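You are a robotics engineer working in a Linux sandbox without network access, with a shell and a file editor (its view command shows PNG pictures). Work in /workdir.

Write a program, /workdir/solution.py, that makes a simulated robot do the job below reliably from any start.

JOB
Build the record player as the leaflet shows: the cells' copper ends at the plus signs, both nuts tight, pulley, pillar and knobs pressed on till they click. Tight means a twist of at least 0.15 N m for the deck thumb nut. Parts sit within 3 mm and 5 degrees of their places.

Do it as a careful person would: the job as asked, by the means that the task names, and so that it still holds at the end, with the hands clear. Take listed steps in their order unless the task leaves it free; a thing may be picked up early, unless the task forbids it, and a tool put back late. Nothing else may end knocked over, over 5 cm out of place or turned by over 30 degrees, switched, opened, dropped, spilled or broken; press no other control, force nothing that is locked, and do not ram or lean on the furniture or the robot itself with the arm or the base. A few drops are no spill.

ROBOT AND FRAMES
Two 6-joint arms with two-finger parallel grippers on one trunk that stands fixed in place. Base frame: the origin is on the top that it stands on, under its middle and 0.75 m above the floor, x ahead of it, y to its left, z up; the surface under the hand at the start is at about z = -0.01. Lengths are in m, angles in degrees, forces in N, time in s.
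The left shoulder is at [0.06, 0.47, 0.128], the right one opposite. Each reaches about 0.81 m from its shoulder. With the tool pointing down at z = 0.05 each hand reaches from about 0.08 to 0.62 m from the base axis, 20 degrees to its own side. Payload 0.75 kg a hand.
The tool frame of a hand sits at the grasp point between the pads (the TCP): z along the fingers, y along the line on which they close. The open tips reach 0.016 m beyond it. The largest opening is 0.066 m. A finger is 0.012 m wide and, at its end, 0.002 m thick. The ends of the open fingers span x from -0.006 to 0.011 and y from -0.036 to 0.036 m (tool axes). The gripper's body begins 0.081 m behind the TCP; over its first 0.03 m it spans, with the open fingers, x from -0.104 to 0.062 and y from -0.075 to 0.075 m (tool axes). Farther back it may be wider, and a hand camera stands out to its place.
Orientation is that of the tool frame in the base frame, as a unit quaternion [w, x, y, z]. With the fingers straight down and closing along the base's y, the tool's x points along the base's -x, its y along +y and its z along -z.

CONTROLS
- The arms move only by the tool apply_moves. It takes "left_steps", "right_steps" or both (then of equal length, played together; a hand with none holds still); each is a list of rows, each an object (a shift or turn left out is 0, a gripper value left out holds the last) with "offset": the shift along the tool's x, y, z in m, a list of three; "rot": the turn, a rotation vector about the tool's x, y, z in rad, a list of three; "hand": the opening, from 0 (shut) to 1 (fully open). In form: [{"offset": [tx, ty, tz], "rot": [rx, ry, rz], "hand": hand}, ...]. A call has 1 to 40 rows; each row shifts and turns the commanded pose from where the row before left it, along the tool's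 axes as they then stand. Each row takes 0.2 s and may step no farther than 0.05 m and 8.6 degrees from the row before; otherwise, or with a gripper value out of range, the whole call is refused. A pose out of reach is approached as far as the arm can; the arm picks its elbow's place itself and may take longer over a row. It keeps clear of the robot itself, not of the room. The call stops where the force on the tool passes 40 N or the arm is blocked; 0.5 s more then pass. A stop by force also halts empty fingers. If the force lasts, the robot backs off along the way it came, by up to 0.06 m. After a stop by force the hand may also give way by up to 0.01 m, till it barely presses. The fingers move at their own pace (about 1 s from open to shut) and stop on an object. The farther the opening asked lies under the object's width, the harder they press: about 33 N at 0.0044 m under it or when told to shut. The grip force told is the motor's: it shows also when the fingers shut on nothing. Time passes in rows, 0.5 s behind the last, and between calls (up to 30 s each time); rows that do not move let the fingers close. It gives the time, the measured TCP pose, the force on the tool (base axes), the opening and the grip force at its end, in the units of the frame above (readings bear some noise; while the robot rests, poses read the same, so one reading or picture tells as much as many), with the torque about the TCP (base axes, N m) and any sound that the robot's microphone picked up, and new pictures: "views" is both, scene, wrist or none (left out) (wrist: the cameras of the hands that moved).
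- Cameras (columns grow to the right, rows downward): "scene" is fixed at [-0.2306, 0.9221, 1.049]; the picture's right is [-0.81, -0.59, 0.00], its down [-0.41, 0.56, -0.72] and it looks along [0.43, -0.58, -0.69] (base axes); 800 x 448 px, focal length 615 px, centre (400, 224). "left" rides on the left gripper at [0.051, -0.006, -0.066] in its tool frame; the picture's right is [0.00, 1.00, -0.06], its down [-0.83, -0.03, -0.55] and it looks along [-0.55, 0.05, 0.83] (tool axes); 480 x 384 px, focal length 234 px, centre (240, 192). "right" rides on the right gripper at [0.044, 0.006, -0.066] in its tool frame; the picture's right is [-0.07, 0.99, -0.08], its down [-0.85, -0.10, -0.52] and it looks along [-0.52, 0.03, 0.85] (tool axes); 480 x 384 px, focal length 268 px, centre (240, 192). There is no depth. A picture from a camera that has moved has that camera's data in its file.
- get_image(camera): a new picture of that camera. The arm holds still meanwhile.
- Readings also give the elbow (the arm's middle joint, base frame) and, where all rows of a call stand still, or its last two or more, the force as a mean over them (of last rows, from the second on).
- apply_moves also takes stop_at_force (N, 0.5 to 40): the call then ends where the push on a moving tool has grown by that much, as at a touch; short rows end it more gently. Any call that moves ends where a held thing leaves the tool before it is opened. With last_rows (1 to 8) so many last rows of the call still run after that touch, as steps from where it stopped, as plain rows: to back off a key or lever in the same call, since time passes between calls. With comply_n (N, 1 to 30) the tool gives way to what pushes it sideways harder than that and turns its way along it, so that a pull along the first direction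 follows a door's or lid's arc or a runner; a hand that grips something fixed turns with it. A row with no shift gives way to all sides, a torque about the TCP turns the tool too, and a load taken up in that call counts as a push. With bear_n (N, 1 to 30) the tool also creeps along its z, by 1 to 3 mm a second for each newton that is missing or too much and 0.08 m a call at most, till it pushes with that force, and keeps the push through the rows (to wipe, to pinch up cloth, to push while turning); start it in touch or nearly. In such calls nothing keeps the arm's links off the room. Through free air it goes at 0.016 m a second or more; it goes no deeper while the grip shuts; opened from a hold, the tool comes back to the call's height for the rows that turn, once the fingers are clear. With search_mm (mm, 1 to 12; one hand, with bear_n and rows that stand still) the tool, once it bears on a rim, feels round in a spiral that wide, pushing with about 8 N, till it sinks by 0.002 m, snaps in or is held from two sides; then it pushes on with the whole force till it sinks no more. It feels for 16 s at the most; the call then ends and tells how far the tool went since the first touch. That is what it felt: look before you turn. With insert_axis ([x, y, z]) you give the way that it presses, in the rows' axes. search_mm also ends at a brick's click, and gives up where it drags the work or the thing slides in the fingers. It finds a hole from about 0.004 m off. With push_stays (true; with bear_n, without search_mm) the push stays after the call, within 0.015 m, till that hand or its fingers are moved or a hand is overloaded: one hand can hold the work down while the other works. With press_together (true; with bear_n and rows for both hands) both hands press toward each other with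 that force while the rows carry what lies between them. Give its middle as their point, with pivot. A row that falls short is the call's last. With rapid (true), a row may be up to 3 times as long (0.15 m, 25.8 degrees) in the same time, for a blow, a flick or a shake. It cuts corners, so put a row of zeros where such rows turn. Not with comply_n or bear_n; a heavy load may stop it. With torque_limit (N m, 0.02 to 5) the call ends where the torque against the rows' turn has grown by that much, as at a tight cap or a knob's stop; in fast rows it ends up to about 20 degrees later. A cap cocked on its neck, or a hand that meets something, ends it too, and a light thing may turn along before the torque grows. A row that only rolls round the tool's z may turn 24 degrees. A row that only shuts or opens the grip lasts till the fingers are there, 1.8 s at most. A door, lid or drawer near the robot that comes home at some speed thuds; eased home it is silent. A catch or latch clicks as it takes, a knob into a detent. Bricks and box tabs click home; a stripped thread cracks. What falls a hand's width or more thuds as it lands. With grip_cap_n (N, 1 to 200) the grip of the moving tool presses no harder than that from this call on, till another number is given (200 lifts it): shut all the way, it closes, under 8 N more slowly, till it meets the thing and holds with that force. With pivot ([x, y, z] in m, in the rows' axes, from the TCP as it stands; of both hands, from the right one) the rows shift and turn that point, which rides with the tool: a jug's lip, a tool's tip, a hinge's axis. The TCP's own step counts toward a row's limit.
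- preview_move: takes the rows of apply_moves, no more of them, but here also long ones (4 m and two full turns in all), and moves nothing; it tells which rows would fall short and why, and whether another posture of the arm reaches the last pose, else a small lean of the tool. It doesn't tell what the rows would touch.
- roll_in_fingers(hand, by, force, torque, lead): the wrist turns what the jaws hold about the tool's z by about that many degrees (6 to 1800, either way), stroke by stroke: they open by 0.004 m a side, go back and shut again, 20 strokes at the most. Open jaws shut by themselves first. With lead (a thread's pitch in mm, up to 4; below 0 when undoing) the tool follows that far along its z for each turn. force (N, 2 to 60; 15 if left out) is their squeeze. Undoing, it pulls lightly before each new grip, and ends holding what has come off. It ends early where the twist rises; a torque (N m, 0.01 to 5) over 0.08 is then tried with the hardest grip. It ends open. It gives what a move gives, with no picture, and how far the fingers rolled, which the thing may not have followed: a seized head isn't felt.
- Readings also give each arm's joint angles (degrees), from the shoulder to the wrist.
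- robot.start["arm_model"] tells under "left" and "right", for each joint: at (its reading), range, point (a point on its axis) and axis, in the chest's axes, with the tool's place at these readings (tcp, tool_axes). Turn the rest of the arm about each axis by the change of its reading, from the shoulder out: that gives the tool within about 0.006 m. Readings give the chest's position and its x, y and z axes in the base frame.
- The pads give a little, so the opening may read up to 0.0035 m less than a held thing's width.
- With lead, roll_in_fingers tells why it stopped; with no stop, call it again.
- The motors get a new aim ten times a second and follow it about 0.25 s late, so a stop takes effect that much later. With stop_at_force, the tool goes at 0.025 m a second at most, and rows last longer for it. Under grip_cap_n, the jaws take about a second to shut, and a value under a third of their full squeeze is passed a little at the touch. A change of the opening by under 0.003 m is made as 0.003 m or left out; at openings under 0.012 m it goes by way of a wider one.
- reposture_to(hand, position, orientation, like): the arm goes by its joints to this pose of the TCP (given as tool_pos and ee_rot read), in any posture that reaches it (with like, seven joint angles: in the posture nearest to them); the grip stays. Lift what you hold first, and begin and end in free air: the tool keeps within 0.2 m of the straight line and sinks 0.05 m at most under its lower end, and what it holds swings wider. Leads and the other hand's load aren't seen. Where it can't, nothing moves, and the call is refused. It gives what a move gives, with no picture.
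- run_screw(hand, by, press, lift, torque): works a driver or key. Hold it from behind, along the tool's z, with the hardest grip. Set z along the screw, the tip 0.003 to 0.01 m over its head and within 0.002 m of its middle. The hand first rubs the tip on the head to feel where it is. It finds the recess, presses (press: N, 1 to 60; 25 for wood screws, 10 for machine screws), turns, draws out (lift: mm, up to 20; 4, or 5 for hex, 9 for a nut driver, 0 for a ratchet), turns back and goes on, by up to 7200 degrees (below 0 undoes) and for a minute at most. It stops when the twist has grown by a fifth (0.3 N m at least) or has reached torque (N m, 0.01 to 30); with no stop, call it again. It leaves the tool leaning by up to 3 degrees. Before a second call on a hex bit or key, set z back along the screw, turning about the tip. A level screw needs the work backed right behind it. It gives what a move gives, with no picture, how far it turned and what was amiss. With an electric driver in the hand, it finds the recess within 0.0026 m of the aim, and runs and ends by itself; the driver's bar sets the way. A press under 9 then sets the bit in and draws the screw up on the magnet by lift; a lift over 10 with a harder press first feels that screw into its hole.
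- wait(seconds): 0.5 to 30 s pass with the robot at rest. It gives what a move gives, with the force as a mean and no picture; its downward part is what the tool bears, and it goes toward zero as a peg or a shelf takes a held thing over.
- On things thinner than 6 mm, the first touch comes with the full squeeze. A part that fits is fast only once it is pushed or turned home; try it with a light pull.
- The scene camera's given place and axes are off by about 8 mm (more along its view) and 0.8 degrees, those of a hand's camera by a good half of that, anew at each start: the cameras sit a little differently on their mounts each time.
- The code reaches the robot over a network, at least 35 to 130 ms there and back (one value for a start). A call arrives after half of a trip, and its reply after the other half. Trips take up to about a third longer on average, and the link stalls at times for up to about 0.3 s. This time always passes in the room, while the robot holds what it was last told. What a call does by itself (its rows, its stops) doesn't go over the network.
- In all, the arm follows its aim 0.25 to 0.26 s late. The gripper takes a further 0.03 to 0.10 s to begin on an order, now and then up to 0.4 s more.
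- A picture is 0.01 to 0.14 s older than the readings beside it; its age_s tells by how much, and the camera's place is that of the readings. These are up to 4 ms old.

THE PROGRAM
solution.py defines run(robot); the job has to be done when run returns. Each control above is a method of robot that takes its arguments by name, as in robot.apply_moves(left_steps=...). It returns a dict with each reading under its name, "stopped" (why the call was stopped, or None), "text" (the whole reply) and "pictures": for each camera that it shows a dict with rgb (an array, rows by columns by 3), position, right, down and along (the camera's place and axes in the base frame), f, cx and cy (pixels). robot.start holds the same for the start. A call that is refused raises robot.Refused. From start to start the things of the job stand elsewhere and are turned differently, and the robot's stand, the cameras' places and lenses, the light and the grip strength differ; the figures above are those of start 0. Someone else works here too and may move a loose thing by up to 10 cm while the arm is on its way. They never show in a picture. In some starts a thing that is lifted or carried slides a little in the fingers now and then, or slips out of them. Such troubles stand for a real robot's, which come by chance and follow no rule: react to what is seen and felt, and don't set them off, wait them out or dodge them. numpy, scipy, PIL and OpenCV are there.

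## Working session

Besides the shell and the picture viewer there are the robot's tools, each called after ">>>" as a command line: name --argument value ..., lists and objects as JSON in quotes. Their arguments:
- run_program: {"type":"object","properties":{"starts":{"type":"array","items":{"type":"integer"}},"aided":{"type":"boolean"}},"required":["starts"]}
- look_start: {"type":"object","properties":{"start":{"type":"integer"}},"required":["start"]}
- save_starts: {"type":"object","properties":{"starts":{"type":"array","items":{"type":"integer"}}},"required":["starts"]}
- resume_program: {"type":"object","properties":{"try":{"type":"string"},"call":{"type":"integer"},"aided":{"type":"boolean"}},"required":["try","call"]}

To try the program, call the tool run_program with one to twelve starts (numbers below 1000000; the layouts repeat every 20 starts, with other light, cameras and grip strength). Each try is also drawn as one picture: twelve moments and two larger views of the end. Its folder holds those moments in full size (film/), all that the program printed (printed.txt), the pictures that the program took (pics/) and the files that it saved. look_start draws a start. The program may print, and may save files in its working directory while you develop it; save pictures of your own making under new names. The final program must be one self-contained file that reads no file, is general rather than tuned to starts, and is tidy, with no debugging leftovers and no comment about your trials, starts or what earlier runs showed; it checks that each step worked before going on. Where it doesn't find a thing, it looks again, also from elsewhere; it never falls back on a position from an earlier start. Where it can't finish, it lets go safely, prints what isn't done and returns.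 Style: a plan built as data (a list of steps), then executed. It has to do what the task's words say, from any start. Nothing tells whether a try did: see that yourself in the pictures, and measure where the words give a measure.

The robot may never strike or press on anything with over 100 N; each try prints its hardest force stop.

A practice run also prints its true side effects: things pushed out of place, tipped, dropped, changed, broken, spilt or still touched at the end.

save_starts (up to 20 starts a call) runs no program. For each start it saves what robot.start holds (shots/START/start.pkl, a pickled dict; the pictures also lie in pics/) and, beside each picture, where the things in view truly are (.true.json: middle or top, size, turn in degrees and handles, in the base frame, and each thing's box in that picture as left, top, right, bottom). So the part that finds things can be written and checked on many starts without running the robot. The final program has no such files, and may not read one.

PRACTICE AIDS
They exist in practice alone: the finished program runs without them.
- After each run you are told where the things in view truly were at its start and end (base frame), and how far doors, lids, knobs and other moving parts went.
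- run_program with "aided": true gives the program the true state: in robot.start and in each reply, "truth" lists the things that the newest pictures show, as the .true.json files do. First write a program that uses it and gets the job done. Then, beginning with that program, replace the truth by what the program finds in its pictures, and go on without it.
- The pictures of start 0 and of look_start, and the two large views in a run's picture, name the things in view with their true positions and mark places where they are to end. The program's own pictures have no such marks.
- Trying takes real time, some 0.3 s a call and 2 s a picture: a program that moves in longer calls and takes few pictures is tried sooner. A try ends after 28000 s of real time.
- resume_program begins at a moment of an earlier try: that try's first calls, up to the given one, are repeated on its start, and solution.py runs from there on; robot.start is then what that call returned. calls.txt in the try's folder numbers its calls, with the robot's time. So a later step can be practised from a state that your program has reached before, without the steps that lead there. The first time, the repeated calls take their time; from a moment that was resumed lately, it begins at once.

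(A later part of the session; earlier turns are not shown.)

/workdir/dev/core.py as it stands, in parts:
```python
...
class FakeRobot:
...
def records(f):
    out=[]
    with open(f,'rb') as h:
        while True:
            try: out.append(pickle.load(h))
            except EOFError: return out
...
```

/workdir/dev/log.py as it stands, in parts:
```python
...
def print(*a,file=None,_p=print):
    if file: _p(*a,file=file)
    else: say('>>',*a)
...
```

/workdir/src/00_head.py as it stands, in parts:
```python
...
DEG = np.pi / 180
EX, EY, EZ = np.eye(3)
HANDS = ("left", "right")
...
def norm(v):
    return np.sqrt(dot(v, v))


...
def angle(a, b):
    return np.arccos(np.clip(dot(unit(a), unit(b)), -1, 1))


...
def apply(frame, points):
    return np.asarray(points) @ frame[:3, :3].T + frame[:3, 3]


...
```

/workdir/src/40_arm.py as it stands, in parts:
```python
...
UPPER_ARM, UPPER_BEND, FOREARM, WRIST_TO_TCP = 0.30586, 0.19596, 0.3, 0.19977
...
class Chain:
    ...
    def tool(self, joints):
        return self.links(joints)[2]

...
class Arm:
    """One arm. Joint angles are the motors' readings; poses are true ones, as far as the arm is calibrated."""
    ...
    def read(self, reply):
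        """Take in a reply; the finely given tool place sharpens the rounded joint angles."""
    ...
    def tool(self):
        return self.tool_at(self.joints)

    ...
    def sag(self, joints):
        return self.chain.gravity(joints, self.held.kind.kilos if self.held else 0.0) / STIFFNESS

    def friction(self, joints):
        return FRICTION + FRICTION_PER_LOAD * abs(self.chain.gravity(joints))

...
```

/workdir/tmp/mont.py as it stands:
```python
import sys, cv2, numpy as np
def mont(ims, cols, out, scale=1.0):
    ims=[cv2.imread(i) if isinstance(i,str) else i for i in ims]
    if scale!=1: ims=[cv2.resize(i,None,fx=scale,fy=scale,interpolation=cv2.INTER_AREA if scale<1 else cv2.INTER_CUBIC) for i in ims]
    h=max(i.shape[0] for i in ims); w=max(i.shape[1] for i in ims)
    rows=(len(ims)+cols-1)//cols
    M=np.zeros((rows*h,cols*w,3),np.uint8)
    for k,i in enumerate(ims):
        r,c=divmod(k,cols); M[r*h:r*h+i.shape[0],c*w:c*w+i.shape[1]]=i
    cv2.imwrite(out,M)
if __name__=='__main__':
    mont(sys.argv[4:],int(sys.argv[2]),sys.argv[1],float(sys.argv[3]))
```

```bash
cd /workdir && python3 - <<'E'
exec(open('/workdir/dev/core.py').read())
M=records('/workdir/runs/029_start55/moves.pkl')
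rb=FakeRobot(15); A={h:Arm(rb,h) for h in HANDS}
for i in [585,586,587,588,590,591,592,641,642,643,648,649,650,709,710,711,716,717,718,732,756,773,774,775,776,778,779,780,781,782,783,790,791,833,834,835,836]:
    n,q0,a0,aims,q,F,T,o,s,k=M[i]; a=A[n]; aim=aims[-1] if len(aims) else a0; t=a.chain.tool(q)
    w=apply(t,-WRIST_TO_TCP*EZ)-a.chain.shoulder; wa=apply(a.chain.tool(aim),-WRIST_TO_TCP*EZ)-a.chain.shoulder
    print(i,len(aims),np.round(q/DEG,1),np.round((aim+a.sag(q)-q)/DEG,2),'reach %.1f aim %.1f'%(norm(w)*1000,norm(wa)*1000),'lean %.1f'%(angle(t[:3,2],-EZ)/DEG))
print(a.sag(q)/DEG,a.friction(q)/DEG)
E
```

```text
585 1 [-36.1  46.8  46.5  -5.5  83.2 159.7] [ 0.05 -0.32  0.89 -0.05 -1.06  1.43] reach 577.4 aim 576.9 lean 6.5
586 3 [-36.1  46.8  46.5  -5.4  83.2 159.4] [ 0.09 -0.31  0.36 -0.13 -0.06  0.51] reach 577.4 aim 577.8 lean 6.4
587 0 [-36.1  46.8  46.5  -5.4  83.4 159.4] [ 0.09 -0.32  0.34 -0.13 -0.28  0.51] reach 577.3 aim 577.8 lean 6.3
588 16 [ -36.1   46.4   47.1   -4.9   82.5 -160.9] [-0.19  0.58  0.26 -0.27 -0.34  0.66] reach 576.5 aim 577.0 lean 6.3
590 0 [ -36.1   46.8   47.    -4.5   82.9 -160.8] [-0.17  0.42  0.64 -0.   -0.78  0.91] reach 576.5 aim 576.5 lean 5.5
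591 1 [ -36.1   46.8   47.    -4.5   82.9 -161.2] [ 0.   -0.08  0.11 -0.03 -0.1   0.33] reach 576.5 aim 577.4 lean 5.5
592 1 [ -36.1   46.9   46.9   -4.5   83.1 -159.5] [-0.   -0.12  0.21  0.   -0.35  1.12] reach 576.7 aim 577.4 lean 5.4
641 1 [-36.5  47.1  46.2  -5.9  83.1  82.1] [ 0.38 -0.3   1.08  0.14 -1.38  1.22] reach 577.9 aim 577.2 lean 6.9
642 3 [-36.5  47.1  46.1  -5.8  83.3  81.5] [ 0.19 -0.31  0.44 -0.05 -0.27  0.81] reach 578.0 aim 578.3 lean 6.7
643 0 [-36.5  47.1  45.5  -5.8  84.2  81.5] [ 0.2  -0.34  1.02 -0.05 -1.18  0.81] reach 578.9 aim 578.3 lean 6.6
648 0 [ -36.7   46.7   46.9   -2.9   83.9 -160.7] [ 0.46 -1.18  0.99  0.06 -0.93  0.95] reach 576.7 aim 576.1 lean 3.8
649 1 [ -36.7   46.7   46.8   -2.9   84.  -160.9] [-0.01 -0.1   0.21 -0.04 -0.19  0.13] reach 576.9 aim 577.5 lean 3.8
650 1 [ -36.7   46.9   46.5   -2.9   84.7 -159.4] [ 0.01 -0.28  0.54  0.01 -0.89  1.12] reach 577.4 aim 577.5 lean 3.5
709 1 [-36.8  47.1  45.9  -3.4  85.3 163.2] [ 0.09 -0.47  1.33 -0.09 -1.69  1.11] reach 578.4 aim 577.3 lean 3.8
710 3 [-36.8  47.4  45.1  -3.4  86.8 162.6] [ 0.12 -0.78  1.09 -0.03 -1.54  0.81] reach 579.5 aim 578.8 lean 3.5
711 0 [-36.8  47.4  45.2  -3.4  86.9 162.6] [ 0.12 -0.73  0.98 -0.03 -1.57  0.81] reach 579.4 aim 578.8 lean 3.5
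716 0 [ -37.    47.9   44.6   -2.3   87.1 -160.7] [ 0.41 -1.29  1.35 -0.02 -1.01  0.85] reach 580.4 aim 579.2 lean 2.3
717 1 [ -37.    48.    44.3   -2.3   87.4 -161. ] [ 0.01 -0.18  0.4  -0.03 -0.42  0.23] reach 580.8 aim 581.1 lean 2.3
718 1 [ -37.    48.    44.2   -2.3   87.6 -159.4] [ 0.01 -0.21  0.47  0.01 -0.64  1.12] reach 580.9 aim 581.1 lean 2.3
732 1 [-37.   48.4  43.5  -1.7  87.5 -86. ] [ 0.01 -0.55  1.23 -0.02 -1.54  1.18] reach 582.0 aim 581.1 lean 1.8
756 1 [-37.1  48.5  43.2  -3.2  87.3  57.7] [ 0.09 -0.66  1.64 -0.23 -1.75  1.61] reach 582.4 aim 580.9 lean 3.3
773 1 [-37.1  48.5  43.3  -2.7  88.6 159.7] [ 0.1  -0.64  1.56 -0.23 -1.8   1.57] reach 582.3 aim 580.9 lean 2.7
774 3 [-37.2  48.6  43.   -2.6  89.6 159. ] [ 0.18 -0.65  0.65 -0.11 -1.05  0.91] reach 582.7 aim 582.6 lean 2.9
775 0 [-37.2  48.6  43.1  -2.6  89.7 159. ] [ 0.2  -0.61  0.57 -0.14 -1.16  0.91] reach 582.6 aim 582.6 lean 2.9
776 16 [ -37.2   48.6   42.7   -1.9   89.2 -160.7] [-0.14  0.16  1.43 -0.34 -1.68  0.46] reach 583.2 aim 582.0 lean 2.0
778 0 [ -37.3   49.3   42.    -1.4   91.2 -160.7] [-0.09  0.17  1.6  -0.11 -1.37  0.85] reach 584.1 aim 582.7 lean 2.8
779 1 [ -37.3   49.5   41.5   -1.5   92.  -161. ] [-0.02 -0.33  0.61  0.06 -0.94  0.23] reach 584.8 aim 584.8 lean 3.4
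780 1 [ -37.3   49.9   40.7   -1.4   92.8 -159.5] [-0.   -0.75  1.43  0.   -1.72  1.23] reach 585.9 aim 584.8 lean 3.7
781 3 [ -37.3   50.3   40.    -1.4   94.3 -160. ] [ 0.04 -0.85  1.06  0.02 -1.6   0.71] reach 586.9 aim 586.3 lean 4.8
782 0 [ -37.3   50.2   40.1   -1.4   94.4 -160. ] [ 0.06 -0.81  0.95  0.03 -1.68  0.71] reach 586.7 aim 586.3 lean 4.9
783 1 [ -37.3   50.5   37.6   -1.4   94.4 -160.8] [ 0.03 -0.82  2.22  0.21 -2.22  0.46] reach 589.9 aim 587.9 lean 2.9
790 0 [ -37.4   50.4   40.6   -1.4   93.5 -160.6] [ 0.51  0.64  1.31 -0.05 -1.31  0.89] reach 586.1 aim 585.1 lean 4.7
791 1 [ -37.4   51.    39.4   -1.4   94.5 -160.9] [ 0.01 -0.7   1.31 -0.03 -1.09  0.23] reach 587.6 aim 586.7 lean 5.1
833 1 [-37.8  51.7  38.2  -2.2  94.4  51.2] [ 0.4  -1.35  2.69 -0.26 -2.5   1.58] reach 589.2 aim 586.6 lean 4.8
834 3 [-37.8  52.8  35.7  -2.2  96.7  50.8] [ 0.22 -1.66  2.88 -0.02 -2.42  0.61] reach 592.1 aim 589.5 lean 5.7
835 0 [-37.8  52.9  35.6  -2.2  97.1  50.7] [ 0.19 -1.79  2.93 -0.03 -2.76  0.71] reach 592.2 aim 589.5 lean 6.1
836 6 [-38.   55.9  25.9  -2.4 105.5  49.6] [ 0.32 -1.18  3.88  0.15 -2.62  0.74] reach 600.9 aim 598.5 lean 7.7
[ 0.    1.5   0.62  0.08 -0.02  0.  ] [0.24 0.77 0.52 0.06 0.07 0.3 ]
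```

```bash
cd /workdir && ls && wc -l src/*.py && ls runs | tail -15 && ls dev
```

```text
body.py
dev
full.py
pics
runs
shots
solution.py
src
start0
tmp
xlib.py
    94 src/00_head.py
   186 src/10_shape.py
   173 src/20_kit.py
   148 src/30_vision.py
   325 src/40_arm.py
   152 src/50_calibrate.py
   221 src/55_find.py
   198 src/58_scene.py
   202 src/60_plan.py
   171 src/70_handle.py
   341 src/80_steps.py
  2211 total
025_start32
025_start34
025_start36
026_start29
027_start29
029_start40
029_start45
029_start47
029_start48
029_start49
029_start50
029_start53
029_start55
029_start57
029_start58
ba.py
bad.py
both.sh
brief.py
build.sh
core.py
ed.py
fine.py
fine2.py
fine3.py
fine4.py
fric.py
fric2.py
fric3.py
fric4.py
harness.py
ik1.py
kfit.py
lg.sh
log.py
m_case.py
m_finger.py
m_finger2.py
m_parts.py
measure.py
mk_groups.py
mv.py
nutlog.py
paints.py
refit.py
relive.py
scores.py
selfc.py
selfc2.py
selfc3.py
selfc4.py
selfc5.py
show.py
t_big.py
t_cal.py
t_cal2.py
t_col.py
t_drift.py
t_drift2.py
t_find.py
t_grip.py
t_kind.py
t_mis.py
t_mock.py
t_off.py
t_prof.py
t_route.py
t_scene.py
t_sing.py
t_terms.py
views.py
```

```bash
cd /workdir && cat src/00_head.py src/40_arm.py
```

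```text
"""Build the record player kit with two soft arms and their hand cameras."""
import copy
import itertools
from contextlib import suppress
from dataclasses import dataclass
from functools import lru_cache

import cv2
import numpy as np
from scipy import ndimage
from scipy.linalg import block_diag
from scipy.spatial.transform import Rotation

MM = 0.001
DEG = np.pi / 180
EX, EY, EZ = np.eye(3)
HANDS = ("left", "right")


# ---------------------------------------------------------------------------
# Poses (4 x 4 matrices) and twists (shift, then rotation vector)
# ---------------------------------------------------------------------------

def dot(a, b):
    return np.einsum("...i,...i->...", a, b)


def norm(v):
    return np.sqrt(dot(v, v))


def unit(v):
    v = np.asarray(v, float)
    return v / np.maximum(norm(v), 1e-12)[..., None]


def angle(a, b):
    return np.arccos(np.clip(dot(unit(a), unit(b)), -1, 1))


def wrap(a):
    return (a + np.pi) % (2 * np.pi) - np.pi


def heading(v):
    return np.arctan2(v[1], v[0])


def turn(rotvec):
    return cv2.Rodrigues(np.array(rotvec, float))[0]


def rotvec(rotation):
    return Rotation.from_matrix(rotation).as_rotvec()


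def swing(a, b):
    """The smallest rotation that takes direction a to direction b."""
    axis = np.cross(a, b)
    if norm(axis) < 1e-9:
        axis = np.cross(a, EX if abs(unit(a)[0]) < 0.9 else EY)
    return turn(unit(axis) * angle(a, b))


def pose(place=(0, 0, 0), rotation=None):
    out = np.eye(4)
    out[:3, 3] = place
    if rotation is not None:
        out[:3, :3] = rotation
    return out


def inverse(frame):
    return pose(-frame[:3, 3] @ frame[:3, :3], frame[:3, :3].T)


def apply(frame, points):
    return np.asarray(points) @ frame[:3, :3].T + frame[:3, 3]


def shifted(frame, shift):
    return pose(frame[:3, 3] + shift, frame[:3, :3])


def turned(frame, rotation, about):
    return pose(about + rotation @ (frame[:3, 3] - about), rotation @ frame[:3, :3])


def from_twist(twist):
    return pose(twist[:3], turn(twist[3:6]))


def to_twist(frame):
    return np.r_[frame[:3, 3], rotvec(frame[:3, :3])]
# ---------------------------------------------------------------------------
# The arms: kinematics, sag and friction, and moves
# ---------------------------------------------------------------------------

UPPER_ARM, UPPER_BEND, FOREARM, WRIST_TO_TCP = 0.30586, 0.19596, 0.3, 0.19977
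LONGEST_REACH = 0.593       # with a straighter elbow the readings stray from the truth
JOINT_LOW = np.radians([-170, -100, 30, -120, 12, -171])
JOINT_HIGH = np.radians([170, 67, 156, 120, 123, 171])
STIFFNESS = np.array([70.0, 360, 340, 70, 70, 10])          # N m / rad
FRICTION = np.radians([0.24, 0.2, 0.3, 0.06, 0.07, 0.3])    # the lag of each unloaded joint
FRICTION_PER_LOAD = np.radians([0, 0.06, 0.06, 0, 0, 0])
WIGGLE = 0.65 * DEG         # a roll that makes the motors take up steps too small to be followed alone
TOUCH, FIRM, HARD = 7.0, 30.0, 37.0     # pushes as read (N), of which the joints' friction takes about 3
FULL_OPENING = 0.066
FINGERTIP = 15.9 * MM       # along the tool's z
PAD_MIDDLE, PAD_HALF = 3.7 * MM, 5.1 * MM       # along the tool's x
BETWEEN_PADS = np.array([PAD_MIDDLE, 0, FINGERTIP - 3 * MM])
DOWN = np.diag([-1.0, 1, -1])


def about(axis, angles):
    """Rotations about a coordinate axis, for an array of angles."""
    i, j = (axis + 1) % 3, (axis + 2) % 3
    out = np.zeros(np.shape(angles) + (3, 3))
    out[..., axis, axis] = 1
    out[..., i, i] = out[..., j, j] = np.cos(angles)
    out[..., j, i] = np.sin(angles)
    out[..., i, j] = -out[..., j, i]
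    return out


def leaning(yaw, lean=0.0):
    """Tool axes with the fingers down, the camera looking along yaw and the tips swung that way by lean."""
    return about(2, yaw) @ about(1, -np.asarray(lean)) @ DOWN


class Chain:
    """The nominal kinematics of one arm; joints and poses may come in batches."""

    def __init__(self, shoulder):
        self.shoulder = np.array(shoulder, float)

    def links(self, joints):
        """A point on each joint's axis, the axes, and the tool's pose."""
        q = np.moveaxis(joints, -1, 0)
        waist = about(2, q[0])
        elbow = self.shoulder + UPPER_ARM * (waist @ about(1, q[1] + UPPER_BEND))[..., 2]
        forearm = waist @ about(1, q[1] + q[2]) @ about(2, q[3])
        wrist = elbow + FOREARM * forearm[..., 2]
        tool = np.zeros(q.shape[1:] + (4, 4)) + np.eye(4)
        tool[..., :3, :3] = forearm @ about(1, q[4]) @ about(2, q[5])
        tool[..., :3, 3] = wrist + WRIST_TO_TCP * tool[..., :3, 2]
        shoulder = self.shoulder + 0 * elbow
        axes = waist[..., 2], waist[..., 1], waist[..., 1], forearm[..., 2], forearm[..., 1], tool[..., :3, 2]
        return np.stack([shoulder, shoulder, elbow, wrist, wrist, wrist], -2), np.stack(axes, -2), tool

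    def tool(self, joints):
        return self.links(joints)[2]

    def jacobian(self, joints):
        points, axes, tool = self.links(joints)
        return np.c_[np.cross(axes, tool[:3, 3] - points), axes].T

    def gravity(self, joints, load=0.0):
        """The torque of the arm's own weight and of a load (kg) on each joint."""
        points, axes, tool = self.links(joints)
        shoulder, _, elbow, wrist = points[:4]
        torque = np.zeros(6)
        for kilos, centre, carried_by in ((0.8, shoulder + 0.68 * (elbow - shoulder), 2),
                                          (0.74, elbow + 0.63 * (wrist - elbow), 3),
                                          (0.8, wrist + tool[:3, :3] @ (-0.012, 0, 0.085), 5), (load, tool[:3, 3], 5)):
            torque[:carried_by] += dot(np.cross(centre - points, -9.81 * kilos * EZ), axes)[:carried_by]
        return torque

    def joints(self, tool):
        """Joint angles for a tool pose; out of reach, the elbow comes out straighter than its limit."""
        x, y, z = np.moveaxis(tool[..., :3, 3] - WRIST_TO_TCP * tool[..., :3, 2] - self.shoulder, -1, 0)
        cosine = (x * x + y * y + z * z - UPPER_ARM ** 2 - FOREARM ** 2) / (2 * UPPER_ARM * FOREARM)
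        bend = np.arccos(np.clip(cosine, -1, 1))
        lift = np.arctan2(np.hypot(x, y), z) - np.arctan2(FOREARM * np.sin(bend), UPPER_ARM + FOREARM * np.cos(bend))
        waist = np.arctan2(y, x)
        rest = np.swapaxes(about(2, waist) @ about(1, lift + bend), -1, -2) @ tool[..., :3, :3]
        return np.stack([waist, lift - UPPER_BEND, bend + UPPER_BEND,
                         np.arctan2(rest[..., 1, 2], rest[..., 0, 2]), np.arccos(np.clip(rest[..., 2, 2], -1, 1)),
                         np.arctan2(rest[..., 2, 1], -rest[..., 2, 0])], -1)


class Trouble(Exception):
    """A step did not go as planned; it may be tried again."""


class Resisted(Trouble):
    """A move was stopped by force or torque."""


class Arm:
    """One arm. Joint angles are the motors' readings; poses are true ones, as far as the arm is calibrated."""

    def __init__(self, robot, name):
        self.robot, self.name = robot, name
        model = robot.start["arm_model"][name]
        self.chain = Chain(np.add(model["point"][1], (0, 0, robot.start["chest position"][2])))
        self.side = np.sign(self.chain.shoulder[1])
        self.zero_error = np.zeros(6)       # true joint angles minus their readings
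        self.stand_error = self.wrist_error = np.eye(4)
        self.lag = np.zeros((2, 6))         # what the friction model misses, going down and going up
        self.held = self.hold = self.grip = None    # the part in the fingers, by what, and its pose in the tool frame
        self.clicks, self.pops = 0, []      # how often something clicked home, and where something popped loose
        self.setbacks = []                  # joint angles at which the present step went wrong
        self.read(robot.start)
        self.aim, self.sure_of_aim = self.joints - self.sag(self.joints), False
        shot = robot.start["pictures"][name]
        axes = Rotation.from_matrix(np.transpose([shot["right"], shot["down"], shot["along"]])).as_matrix()
        self.mount = inverse(self.tool) @ pose(shot["position"], axes)      # the camera in the tool frame

    def call(self, control, **arguments):
        try:
            return getattr(self.robot, control)(**arguments)
        except self.robot.Refused as refusal:
            raise Trouble(f"{control} was refused: {refusal}") from None

    def keep_link(self):
        """Ask something that moves nothing, so that the link does not lie idle through a long computation."""
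        self.call("preview_move", **{self.name + "_steps": [{}]})

    def read(self, reply):
        """Take in a reply; the finely given tool place sharpens the rounded joint angles."""
        value = {key[len(self.name) + 1:]: item for key, item in reply.items() if key.startswith(self.name + "_")}
        self.posture = value["joint angles"]
        rough = np.radians(np.delete(self.posture, 2)) * np.where((1, 0, 0, 1, 0, 1), -self.side, 1)
        tool = self.chain.tool(rough)
        rows = np.vstack([self.chain.jacobian(rough)[:3] / (0.08 * MM), np.eye(6) / (0.03 * DEG)])
        miss = np.r_[(value["tool_pos"] - tool[:3, 3]) / (0.08 * MM), np.zeros(6)]
        self.joints = rough + np.linalg.lstsq(rows, miss, rcond=None)[0]
        self.force = np.array(value.get("mean force", value["ft_force"]), float)
        self.torque = np.array(value["ft_torque"], float)
        self.opening, self.squeeze = value["grip_width"], value["grip_force"]

    @property
    def tool(self):
        return self.tool_at(self.joints)

    @property
    def twist(self):
        """The torque with which the wrist turns clockwise."""
        return -self.torque @ self.tool[:3, 2]

    def tool_at(self, joints):
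        return self.stand_error @ self.chain.tool(joints + self.zero_error) @ self.wrist_error

    def joints_for(self, tool):
        return self.chain.joints(inverse(self.stand_error) @ tool @ inverse(self.wrist_error)) - self.zero_error

    def reaches(self, tool):
        joints = self.joints_for(tool)
        return ((joints > JOINT_LOW) & (joints < JOINT_HIGH)).all(-1)

    def sag(self, joints):
        return self.chain.gravity(joints, self.held.kind.kilos if self.held else 0.0) / STIFFNESS

    def friction(self, joints):
        return FRICTION + FRICTION_PER_LOAD * abs(self.chain.gravity(joints))

    def lead(self, joints, way):
        """How far the aim must lie from these joint angles for each joint to arrive going that way."""
        return way * self.friction(joints) + abs(way) * np.where(way > 0, self.lag[1], self.lag[0]) - self.sag(joints)

    def send(self, aims, opening=None, rest=0, **options):
        """Lead the motors' aim through these joint angles, one row each unless a step is too long for that."""
        rows, poses, widest = [], [self.chain.tool(self.aim)], (24 if options.get("rapid") else 8) * DEG
        for aim in aims:
            step = to_twist(inverse(poses[-1]) @ self.chain.tool(aim))
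            count = int(max(norm(step[:3]) / 0.045, norm(step[3:]) / widest, abs(aim - self.aim).max() / 0.5)) + 1
            poses += list(self.chain.tool(np.linspace(self.aim, aim, count + 1)[1:]))
            self.aim = np.array(aim)
        for before, after in zip(poses, poses[1:]):
            step = to_twist(inverse(before) @ after)
            rows.append({"offset": step[:3].tolist(), "rot": step[3:].tolist()})
        rows += [{} for _ in range(max(rest, not rows))]
        if opening is not None:
            rows[len(aims) // 3]["hand"] = float(np.clip(opening / FULL_OPENING, 0, 1))
        for first in range(0, len(rows), 40):
            reply = self.call("apply_moves", **{self.name + "_steps": rows[first:first + 40]}, **options)
            self.read(reply)
            heard = " ".join(line for line in reply["text"].splitlines() if line.startswith("heard"))
            self.clicks += "snap" in heard or "click" in heard
            self.pops += [self.tool[:3, 3]] * ("pop" in heard)
            if reply["stopped"] or "out of reach" in reply["text"]:
                self.aim, self.sure_of_aim = self.joints - self.sag(self.joints), False
                reason = reply["stopped"] or f"out of the {self.name} arm's reach"
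                raise (Resisted if "force" in reason or "torque" in reason else Trouble)(reason)

    def confirm_aim(self):
        """Rows are relative, so after a stop of either arm the aim is set anew; the hand must be in free air."""
        if not self.sure_of_aim:
            tool = self.chain.tool(self.aim)
            quaternion = np.roll(Rotation.from_matrix(tool[:3, :3]).as_quat(), 1)
            self.read(self.call("reposture_to", hand=self.name, position=tool[:3, 3].tolist(),
                                orientation=quaternion.tolist(), like=list(self.posture)))
            self.sure_of_aim = True

    def aims_along(self, path):
        """Aims that lie ahead of these joint angles by the sag and the friction; and each joint's last run."""
        aims, before, run = [], self.joints, np.zeros(6)
        slack = 0.7 * self.friction(before)
        idle = np.clip(self.aim - before + self.sag(before), -slack, slack)
        for joints in path:
            step = (joints - before) * (abs(joints - before) > 0.025 * DEG)
            run, before = np.where(step * run < 0, 0, run) + step, before + step
            aims.append(joints + self.lead(joints, np.sign(run)) + idle * (run == 0))
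        return np.array(aims), run

    def follow(self, path, **options):
        """Move through free air along joint angles, and learn from where the arm comes to rest."""
        aims, run = self.aims_along(path)
        self.send(aims, **options)
        miss = np.clip(path[-1] - self.joints, -0.5 * DEG, 0.5 * DEG)
        self.lag[(run > 0).astype(int), range(6)] += 0.4 * miss * (abs(run) > 0.3 * DEG) * self.sure_of_aim
        self.lag = np.clip(self.lag, -0.6 * DEG, 0.6 * DEG)

    def nudge(self, aims, force):
        """Three small steps of the aim, with a force to push with on top."""
        push = force @ self.chain.jacobian(self.joints + self.zero_error)[:3] / STIFFNESS
        self.send(aims + push + np.outer((WIGGLE, -WIGGLE, 0), np.eye(6)[5]))

    def relax(self):
        """Take the pull off the joints."""
        self.send([self.joints - self.sag(self.joints) + self.lag.mean(0)])

    def creep(self, tool, force=np.zeros(3)):
        """Make for a pose close by, which something may bar."""
        goal = np.clip(self.joints_for(tool), JOINT_LOW, JOINT_HIGH)
        self.nudge(self.aims_along(self.joints + np.outer((0.4, 0.8, 1.0), goal - self.joints))[0], force)

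    def settle(self, tool, tolerance):
        """Creep through free air till the tool is at the pose, or stands on something."""
        beyond = np.zeros(3)
        for _ in range(6):
            self.creep(shifted(tool, beyond))
            miss = (tool - self.tool)[:3, 3]
            if norm(miss / tolerance) < 1 or self.force[2] > 2 * TOUCH:
                break
            beyond += 0.5 * miss

    def advance(self, goal, way, limit=TOUCH):
        """Creep that way till the goal is passed, the push reaches the limit or it clicks.

        Going down, the tool yields to the sides. Returns the distance that is left.
        """
        push, left, heard, stalled = 0.0, (goal - self.tool)[:3, 3] @ way, self.clicks, False
        while left > 0 and self.clicks == heard:
            if stalled:
                more = np.clip(min(0.8 * (limit + self.force @ way), -self.force @ way), 2.5, 7)
                self.nudge(self.aim, more * way)
                push += more
            else:
                push = max(push - 3, 0)
                ahead = self.tool[:3, 3] + 2.5 * MM * way
                on_line = goal[:3, 3] - max(left - 2.5 * MM, -1.5 * MM) * way
                self.creep(pose(ahead if way[2] < -0.5 else on_line, goal[:3, :3]), push * way)
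            before, left = left, (goal - self.tool)[:3, 3] @ way
            stalled = before - left < 0.8 * MM
            if stalled and (-self.force @ way > limit or push >= 1.5 * limit):
                break
        return left

    def go(self, stations, pace=1.0, **options):
        """Move through joint angles at an even pace, easing in and out."""
        corners = [self.joints] + list(stations)
        fine = np.vstack([np.linspace(a, b, 12) for a, b in zip(corners, corners[1:])])
        tools = self.chain.tool(fine)
        turns = Rotation.from_matrix(np.swapaxes(tools[:-1, :3, :3], 1, 2) @ tools[1:, :3, :3]).magnitude()
        shifts = np.diff(tools[:, :3, 3], axis=0) * (1, 1, 2)
        length = np.r_[0, np.cumsum(np.maximum(norm(shifts) / 0.04, turns / (7 * DEG)) + 1e-9)] / pace
        speed = np.r_[0.4, np.ones(int(length[-1])), 0.6, 0.25, 0.08] if length[-1] > 0.1 else np.array([0.7, 0.3])
        marks = np.cumsum(speed) / speed.sum() * length[-1]
        self.follow(np.transpose([np.interp(marks, length, column) for column in fine.T]), **options)

    def slide(self, tool, **options):
        """Move in a straight line to a tool pose."""
        step = to_twist(inverse(self.tool) @ tool)
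        shares = np.linspace(0, 1, 2 + int(norm(step[:3]) / 0.01))[1:]
        stations = [self.joints_for(self.tool @ from_twist(share * step)) for share in shares]
        self.go(np.clip(stations, JOINT_LOW, JOINT_HIGH), **options)

    def fingers(self, opening):
        self.send([], opening=opening, rest=2)

    def shut_on(self, width):
        """Shut the fingers; tells whether they hold something of this width."""
        self.send([], opening=0.0, rest=2)
        if self.opening > width:
            self.send([], rest=3)
        return -4.5 * MM < self.opening - width < 2 * MM

    def picture(self):
        return HandView(self, self.call("get_image", camera=self.name)["pictures"][self.name])


class HandView(View):
    """A hand camera's picture, with the arm's readings at that moment."""

    def __init__(self, arm, shot):
        super().__init__(shot["rgb"], shot["f"], (shot["cx"], shot["cy"]), arm.mount)
        self.arm, self.joints, self.opening = arm, arm.joints, arm.opening
        self.place()

    def place(self):
        """Apply the arm's present calibration, and mask the fingers."""
        self.pose = self.arm.mount
        self.free = np.ones_like(self.free)
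        for side, beam in itertools.product((1, -1), FINGER_BEAMS):
            corners = np.array([(x, side * (self.opening / 2 / MM + y), z)
                                for z, *edges, thick in beam for x in edges for y in (0, thick)]) * MM
            cv2.fillConvexPoly(self.free, cv2.convexHull(np.rint(self.project(corners)).astype(np.int32)), 0)
        self.free = cv2.erode(self.free, np.ones((5, 5)), borderValue=0)
        self.tool = self.arm.tool_at(self.joints)
        self.pose = self.tool @ self.arm.mount


# Cross-sections of a finger's beams and bridge: z, from x, to x, thickness (mm, tool axes).
FINGER_BEAMS = (((15.9, -1.5, 8.8, 0.9), (-5.3, -4.9, 4.7, 8), (-35, -9.6, 0, 16.5), (-62, -15, -5, 19)),
                ((15.9, -1.5, 8.8, 0.9), (-5.3, 4.7, 14.1, 7.5), (-38, 13.5, 22.5, 17.5)),
                ((-38, 13.5, 22.5, 17.5), (-47, 20, 31, 20), (-60, 20, 31, 20)),
                ((-55, -14, 30, 20), (-70, -14, 24, 20)))
```

```bash
cd /workdir && cat src/60_plan.py
```

```text
# ---------------------------------------------------------------------------
# Planning grips, viewpoints and ways
# ---------------------------------------------------------------------------

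PITCHES = np.radians(np.add.outer((-180, -90, 0, 90), (-37, -29, -21, -14, -8, -4, 0, 4, 8, 14, 21, 29, 37, 45))).ravel()
SPINS = np.radians(np.arange(0, 360, 10))
PLAY = 10 * MM          # how much wider than a part the fingers open
HOVER = 25 * MM
REGRIP_COST = 4.0


def hand_spheres(arm, opening):
    """Spheres that cover the hand with a margin: centre in the tool frame, and radius."""
    rows = [(0, 0, -125, 42), (0, 0, -165, 42), (0, 0, -200, 48), (45, 0, -100, 25), (-50, 0, -112, 28)]
    rows += [(x, y, -122, 33) for x in (-65, -86) for y in (-12, 12)]
    rows += [(x, y, -93, 20) for x in (-13, 18) for y in range(-64, 65, 16)]
    rows += [(*apply(arm.mount, -8 * MM * EZ) / MM, 25)]
    for side, back in itertools.product((1, -1), (88, 74, 58, 44, 33, 24, 16, 10, 5, 0.6)):
        radius = min(0.9 + 0.307 * back, 20) / 2
        for x in np.linspace(-1.5 - 0.17 * back + radius, 8.8 + 0.28 * back - radius, 3):
            rows.append((x, side * (opening / 2 / MM + radius), FINGERTIP / MM - back, radius + 0.6 + 0.06 * back))
    return np.array(rows) * MM


def foot_gap(arm, tools, opening):
    """How far the fingers stay outside the zone round the arm's foot that the robot keeps them out of."""
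    fingers = np.array([(0, side * (opening / 2 + 4 * MM), -19 * MM) for side in (1, -1)])
    fingers = fingers @ np.swapaxes(tools[..., :3, :3], -1, -2) + tools[..., None, :3, 3]
    beside, above = norm((fingers - arm.chain.shoulder)[..., :2]) - 0.093, fingers[..., 2] - 0.088
    return np.hypot(np.maximum(beside, 0), np.maximum(above, 0)).min(-1) - 0.038


def strain(arm, tools, opening):
    """How awkward each tool pose is for the arm, or how like one that has just failed; infinite out of reach."""
    joints, gap = arm.joints_for(tools), foot_gap(arm, tools, opening) / MM
    elbow, twist, bend, roll = np.moveaxis(np.degrees(joints), -1, 0)[2:]
    excess = ((56 - elbow) / 12, (42 - elbow) / 4, (elbow - 140) / 15, abs(twist) / 70, (40 - bend) / 15,
              (abs(roll) - 90) / 90, (16 - gap) / 7)
    cost = sum(np.maximum(term, 0) ** 2 for term in excess)
    cost += sum(1.5 * np.exp(-(norm(joints - failed) / (30 * DEG)) ** 2) for failed in arm.setbacks)
    span, body = ((tools[..., :3, 3] - back * tools[..., :3, 2] - arm.chain.shoulder)[..., :2]
                  for back in (WRIST_TO_TCP, 0.095))
    to_trunk = -arm.chain.shoulder[:2]
    past_trunk = norm(span * np.clip(span @ to_trunk / dot(span, span), 0, 1)[..., None] - to_trunk) > 0.09
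    past_shoulder = abs(norm(body) - 0.128 * np.exp(1j * np.maximum(144 - abs(roll), 0) * DEG)) > 0.082
    return np.where(arm.reaches(tools) & past_trunk & past_shoulder & (gap > -3), cost, np.inf)


def grips_on(part):
    """Tool poses in the part's frame, by hold, pitch about the closing line and spin about the hold's axis."""
    grips = np.zeros((len(part.kind.holds), len(PITCHES), len(SPINS), 4, 4)) + np.eye(4)
    slant = abs(wrap(4 * PITCHES)) / 4
    for tools, hold in zip(grips, part.kind.holds):
        tools[..., :3, :3] = swing(EZ, hold.axis) @ leaning(SPINS, PITCHES[:, None])
        bites = (hold.bite * part.shape.unit - PAD_HALF * np.sin(slant)) / np.cos(slant)
        tools[..., :3, 3] = (np.multiply(hold.middle, part.shape.unit) - PAD_MIDDLE * tools[..., :3, 0]
                             - (FINGERTIP - bites)[:, None, None] * tools[..., :3, 2])
    return grips


def tool_costs(scene, arm, tools, opening, things, leave, easy_lean=25 * DEG):
    """The cost of each tool pose among these things; the arm must also reach it shifted by `leave`."""
    lean, roll = angle(tools[..., :3, 2], -EZ), np.arcsin(np.clip(tools[..., 2, 1], -1, 1))
    costs = (strain(arm, tools, opening) + strain(arm, tools + pose(leave) - np.eye(4), opening)) / 2
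    costs += np.where(lean < 58 * DEG, (lean / easy_lean) ** 2 + (roll / (15 * DEG)) ** 2, np.inf)
    possible, spheres = np.isfinite(costs), hand_spheres(arm, opening)
    gaps = scene.clearance(tools[possible], spheres, things)
    tight = np.maximum(1 - gaps / (0.6 * MM + 0.5 * spheres[:, 3]), 0).max(1)
    costs[possible] += np.where((gaps > -1.2 * MM - 0.2 * spheres[:, 3]).all(1), 3 * tight ** 3, np.inf)
    return costs


def grip_costs(scene, arm, part, where, leave=0.02 * EZ, easy_lean=25 * DEG):
    """The cost of each grip on the part at this pose."""
    things = scene.all_but(part) + [Thing(part.kind, part.shape, where)]
    tools = where @ grips_on(part)
    costs = np.full(tools.shape[:3], np.inf)
    for rank, hold in enumerate(part.kind.holds):
        spins = hold.one_way * abs(np.cos(SPINS)) < (0.1 if hold.spare else 0.8)
        costs[rank][:, spins] = (
            tool_costs(scene, arm, tools[rank][:, spins], hold.width * scene.unit + PLAY, things, leave, easy_lean)
            + 30 * hold.one_way * np.cos(SPINS[spins]) ** 2 + 3 * rank + 5 * hold.spare)
    return costs


def cheapest(costs, complaint):
    if not np.isfinite(np.min(costs)):
        raise Trouble(complaint)
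    return np.unravel_index(np.argmin(costs), np.shape(costs))


def cheapest_grip(arms, part, costs):
    """The arm, the hold and the grip that cost least."""
    index = cheapest(costs, f"no hand can take the {part.kind.name} as needed")
    return arms[index[0]], part.kind.holds[index[1]], grips_on(part)[index[1:]]


def free_places(scene, part, count=3):
    """Bare, level places between the arms where the part may be set down."""
    radius = norm(part.shape.edges[:, :3] - part.shape.middle).max()
    ground = scene.ground(GRID)
    points, size = GRID + ground[..., None] * EZ, 2 * int((0.8 * radius + 6 * MM) / GRID_STEP) + 1
    room = np.min([thing.distance(points + 0.03 * EZ) for thing in scene.fixtures + scene.parts if thing is not part], 0)
    uneven = ndimage.maximum_filter(ground, size) - ndimage.minimum_filter(ground, size)
    cost = (norm(GRID - (0.26, 0, 0)) / 0.15 + 4 * ndimage.maximum_filter(scene.clutter, size) + uneven / (2 * MM)
            + ndimage.maximum_filter(np.maximum(0.029 - room, 0), size + 4) / (4 * MM))
    inside_case = abs(ground - scene.case.pose[2, 3] - FLOOR * scene.unit) < 1e-6
    return [points[cell] for cell in peaks(np.exp(-cost) * ~inside_case, 0.06, count)]


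def resting_poses(scene, part):
    """Poses in which the part may wait for a new grip."""
    poses = []
    for place, tilt in itertools.product(free_places(scene, part), part.kind.rests):
        for yaw in SPINS[:1] if part.kind.is_round and not tilt else SPINS[::4]:
            rotation = about(2, yaw) @ about(1, tilt * DEG)
            poses.append(resting(part.shape, rotation, place - rotation @ part.shape.middle * (1, 1, 0)))
    return poses


def is_askew(part, where):
    """Whether a part at this pose is too slanted to go straight to its seat."""
    return part.kind is not CELL and abs(wrap(4 * angle(where[:3, 2], EZ))) / 4 > 7 * DEG


def route(scene, arms, part, seat_costs):
    """The next leg of the part's cheapest way to its seat: arm, hold, grip and the pose to rest at (None for the seat).

    `seat_costs` holds the cost of each grip at the seat, for each arm.
    """
    def any_spin(costs):
        all_round = np.array([part.kind.is_round and not hold.one_way for hold in part.kind.holds])
        return np.where(all_round[:, None, None], costs.min(-1, keepdims=True), costs)

    here = np.array([grip_costs(scene, arm, part, part.pose) for arm in arms])
    options = [(here + any_spin(seat_costs) + 20 * is_askew(part, part.pose), None)]
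    if options[0][0].min() > REGRIP_COST + 1:
        poses = resting_poses(scene, part)
        regrips = REGRIP_COST * np.array([1 + is_askew(part, where) for where in poses])
        there = any_spin(np.array([[grip_costs(scene, arm, part, where) for arm in arms] for where in poses]))
        flat = there.reshape(len(poses), -1)
        onward = (flat + any_spin(seat_costs).ravel()).min(1) + regrips
        onward = np.minimum(onward, [((flat + costs).min(1) + onward).min() for costs in flat] + regrips)
        options += [(here + costs + rest, where) for costs, rest, where in zip(there, onward, poses)]
    costs, where = min(options, key=lambda option: option[0].min())
    return *cheapest_grip(arms, part, costs), where


def viewpoints(scene, arm, points, standoff, count):
    """Tool poses whose camera sees the points from different sides."""
    point = points.mean(0)
    rotations = leaning(SPINS[::2], np.radians([-30, -15, 0, 15, 30, 45])[:, None]).reshape(-1, 3, 3)
    tools = np.array([pose(point - rotation @ (PAD_MIDDLE, 0, standoff), rotation) for rotation in rotations])
    eyes = (tools @ arm.mount)[:, :3, 3]
    cost = strain(arm, tools, FULL_OPENING) + (angle(tools[:, :3, 2], -EZ) / (40 * DEG)) ** 2
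    cost[scene.clearance(tools, hand_spheres(arm, FULL_OPENING), scene.parts).min(1) < 8 * MM] = np.inf
    cost += [5 * scene.case.hides([point], eye)[0] for eye in eyes]
    cost -= [8 * scene.outlooks[arm].shows(apply(inverse(tool), points)).mean() for tool in tools]
    chosen, joints = [], arm.joints
    while len(chosen) < count and np.isfinite(cost).any():
        best = np.argmin(cost + 0.25 * abs(arm.joints_for(tools) - joints)[:, 5])
        chosen.append((cost[best], tools[best]))
        cost = cost + 4 * np.exp(-(angle(eyes - point, eyes[best] - point) / (28 * DEG)) ** 2)
        joints = arm.joints_for(tools[best])
    return chosen


def nearest_reach(arm, tool, reach=LONGEST_REACH):
    """Joint angles for the tool pose, drawn in toward the shoulder as far as the reach needs."""
    wrist = apply(tool, -WRIST_TO_TCP * EZ) - arm.chain.shoulder
    excess = norm(wrist[:2]) - np.sqrt(max(reach ** 2 - wrist[2] ** 2, 0.2 ** 2))
    return np.clip(arm.joints_for(shifted(tool, -max(excess, 0) * unit(wrist * (1, 1, 0)))), JOINT_LOW, JOINT_HIGH)


def climb(arm, joints, height, reach):
    """Stations from these joint angles straight up to a height, and there drawn in to a reach."""
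    tool = arm.tool_at(joints)
    rise = max(height - tool[2, 3], 0)
    stations = [nearest_reach(arm, shifted(tool, step * EZ)) for step in np.linspace(0, rise, 2 + int(rise / 0.015))]
    return stations + [nearest_reach(arm, shifted(tool, rise * EZ), reach)]


def way_to(scene, arm, goal):
    """Stations that take the hand and its load up, across and down to these joint angles."""
    spheres = hand_spheres(arm, FULL_OPENING)
    if arm.held:
        points = apply(arm.grip, arm.held.shape.edges[::4, :3])
        spheres = np.vstack([spheres, np.c_[points, np.zeros(len(points))]])
    lowest, options = min(arm.tool[2, 3], arm.tool_at(goal)[2, 3]), []
    for rise, reach in itertools.product((0, 0.025, 0.05, 0.075, 0.1, 0.13, 0.17), (LONGEST_REACH, 0.52, 0.44)):
        up, down = climb(arm, arm.joints, lowest + rise, reach), climb(arm, goal, lowest + rise, reach)[::-1]
        across = up[-2:] + down[:2]
        tools = arm.tool_at(np.vstack([np.linspace(a, b, n) for a, b, n in zip(across, across[1:], (6, 40, 6))]))
        gap = min(scene.clearance(tools, spheres, scene.all_but(arm.held)).min(),
                  foot_gap(arm, tools, FULL_OPENING).min())
        options.append((gap - 0.02 * rise, up + down))
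        if gap > 18 * MM:
            break
    gap, stations = max(options, key=lambda option: option[0])
    if gap < -4 * MM:
        raise Trouble(f"the {arm.name} hand has no free way")
    return stations
```

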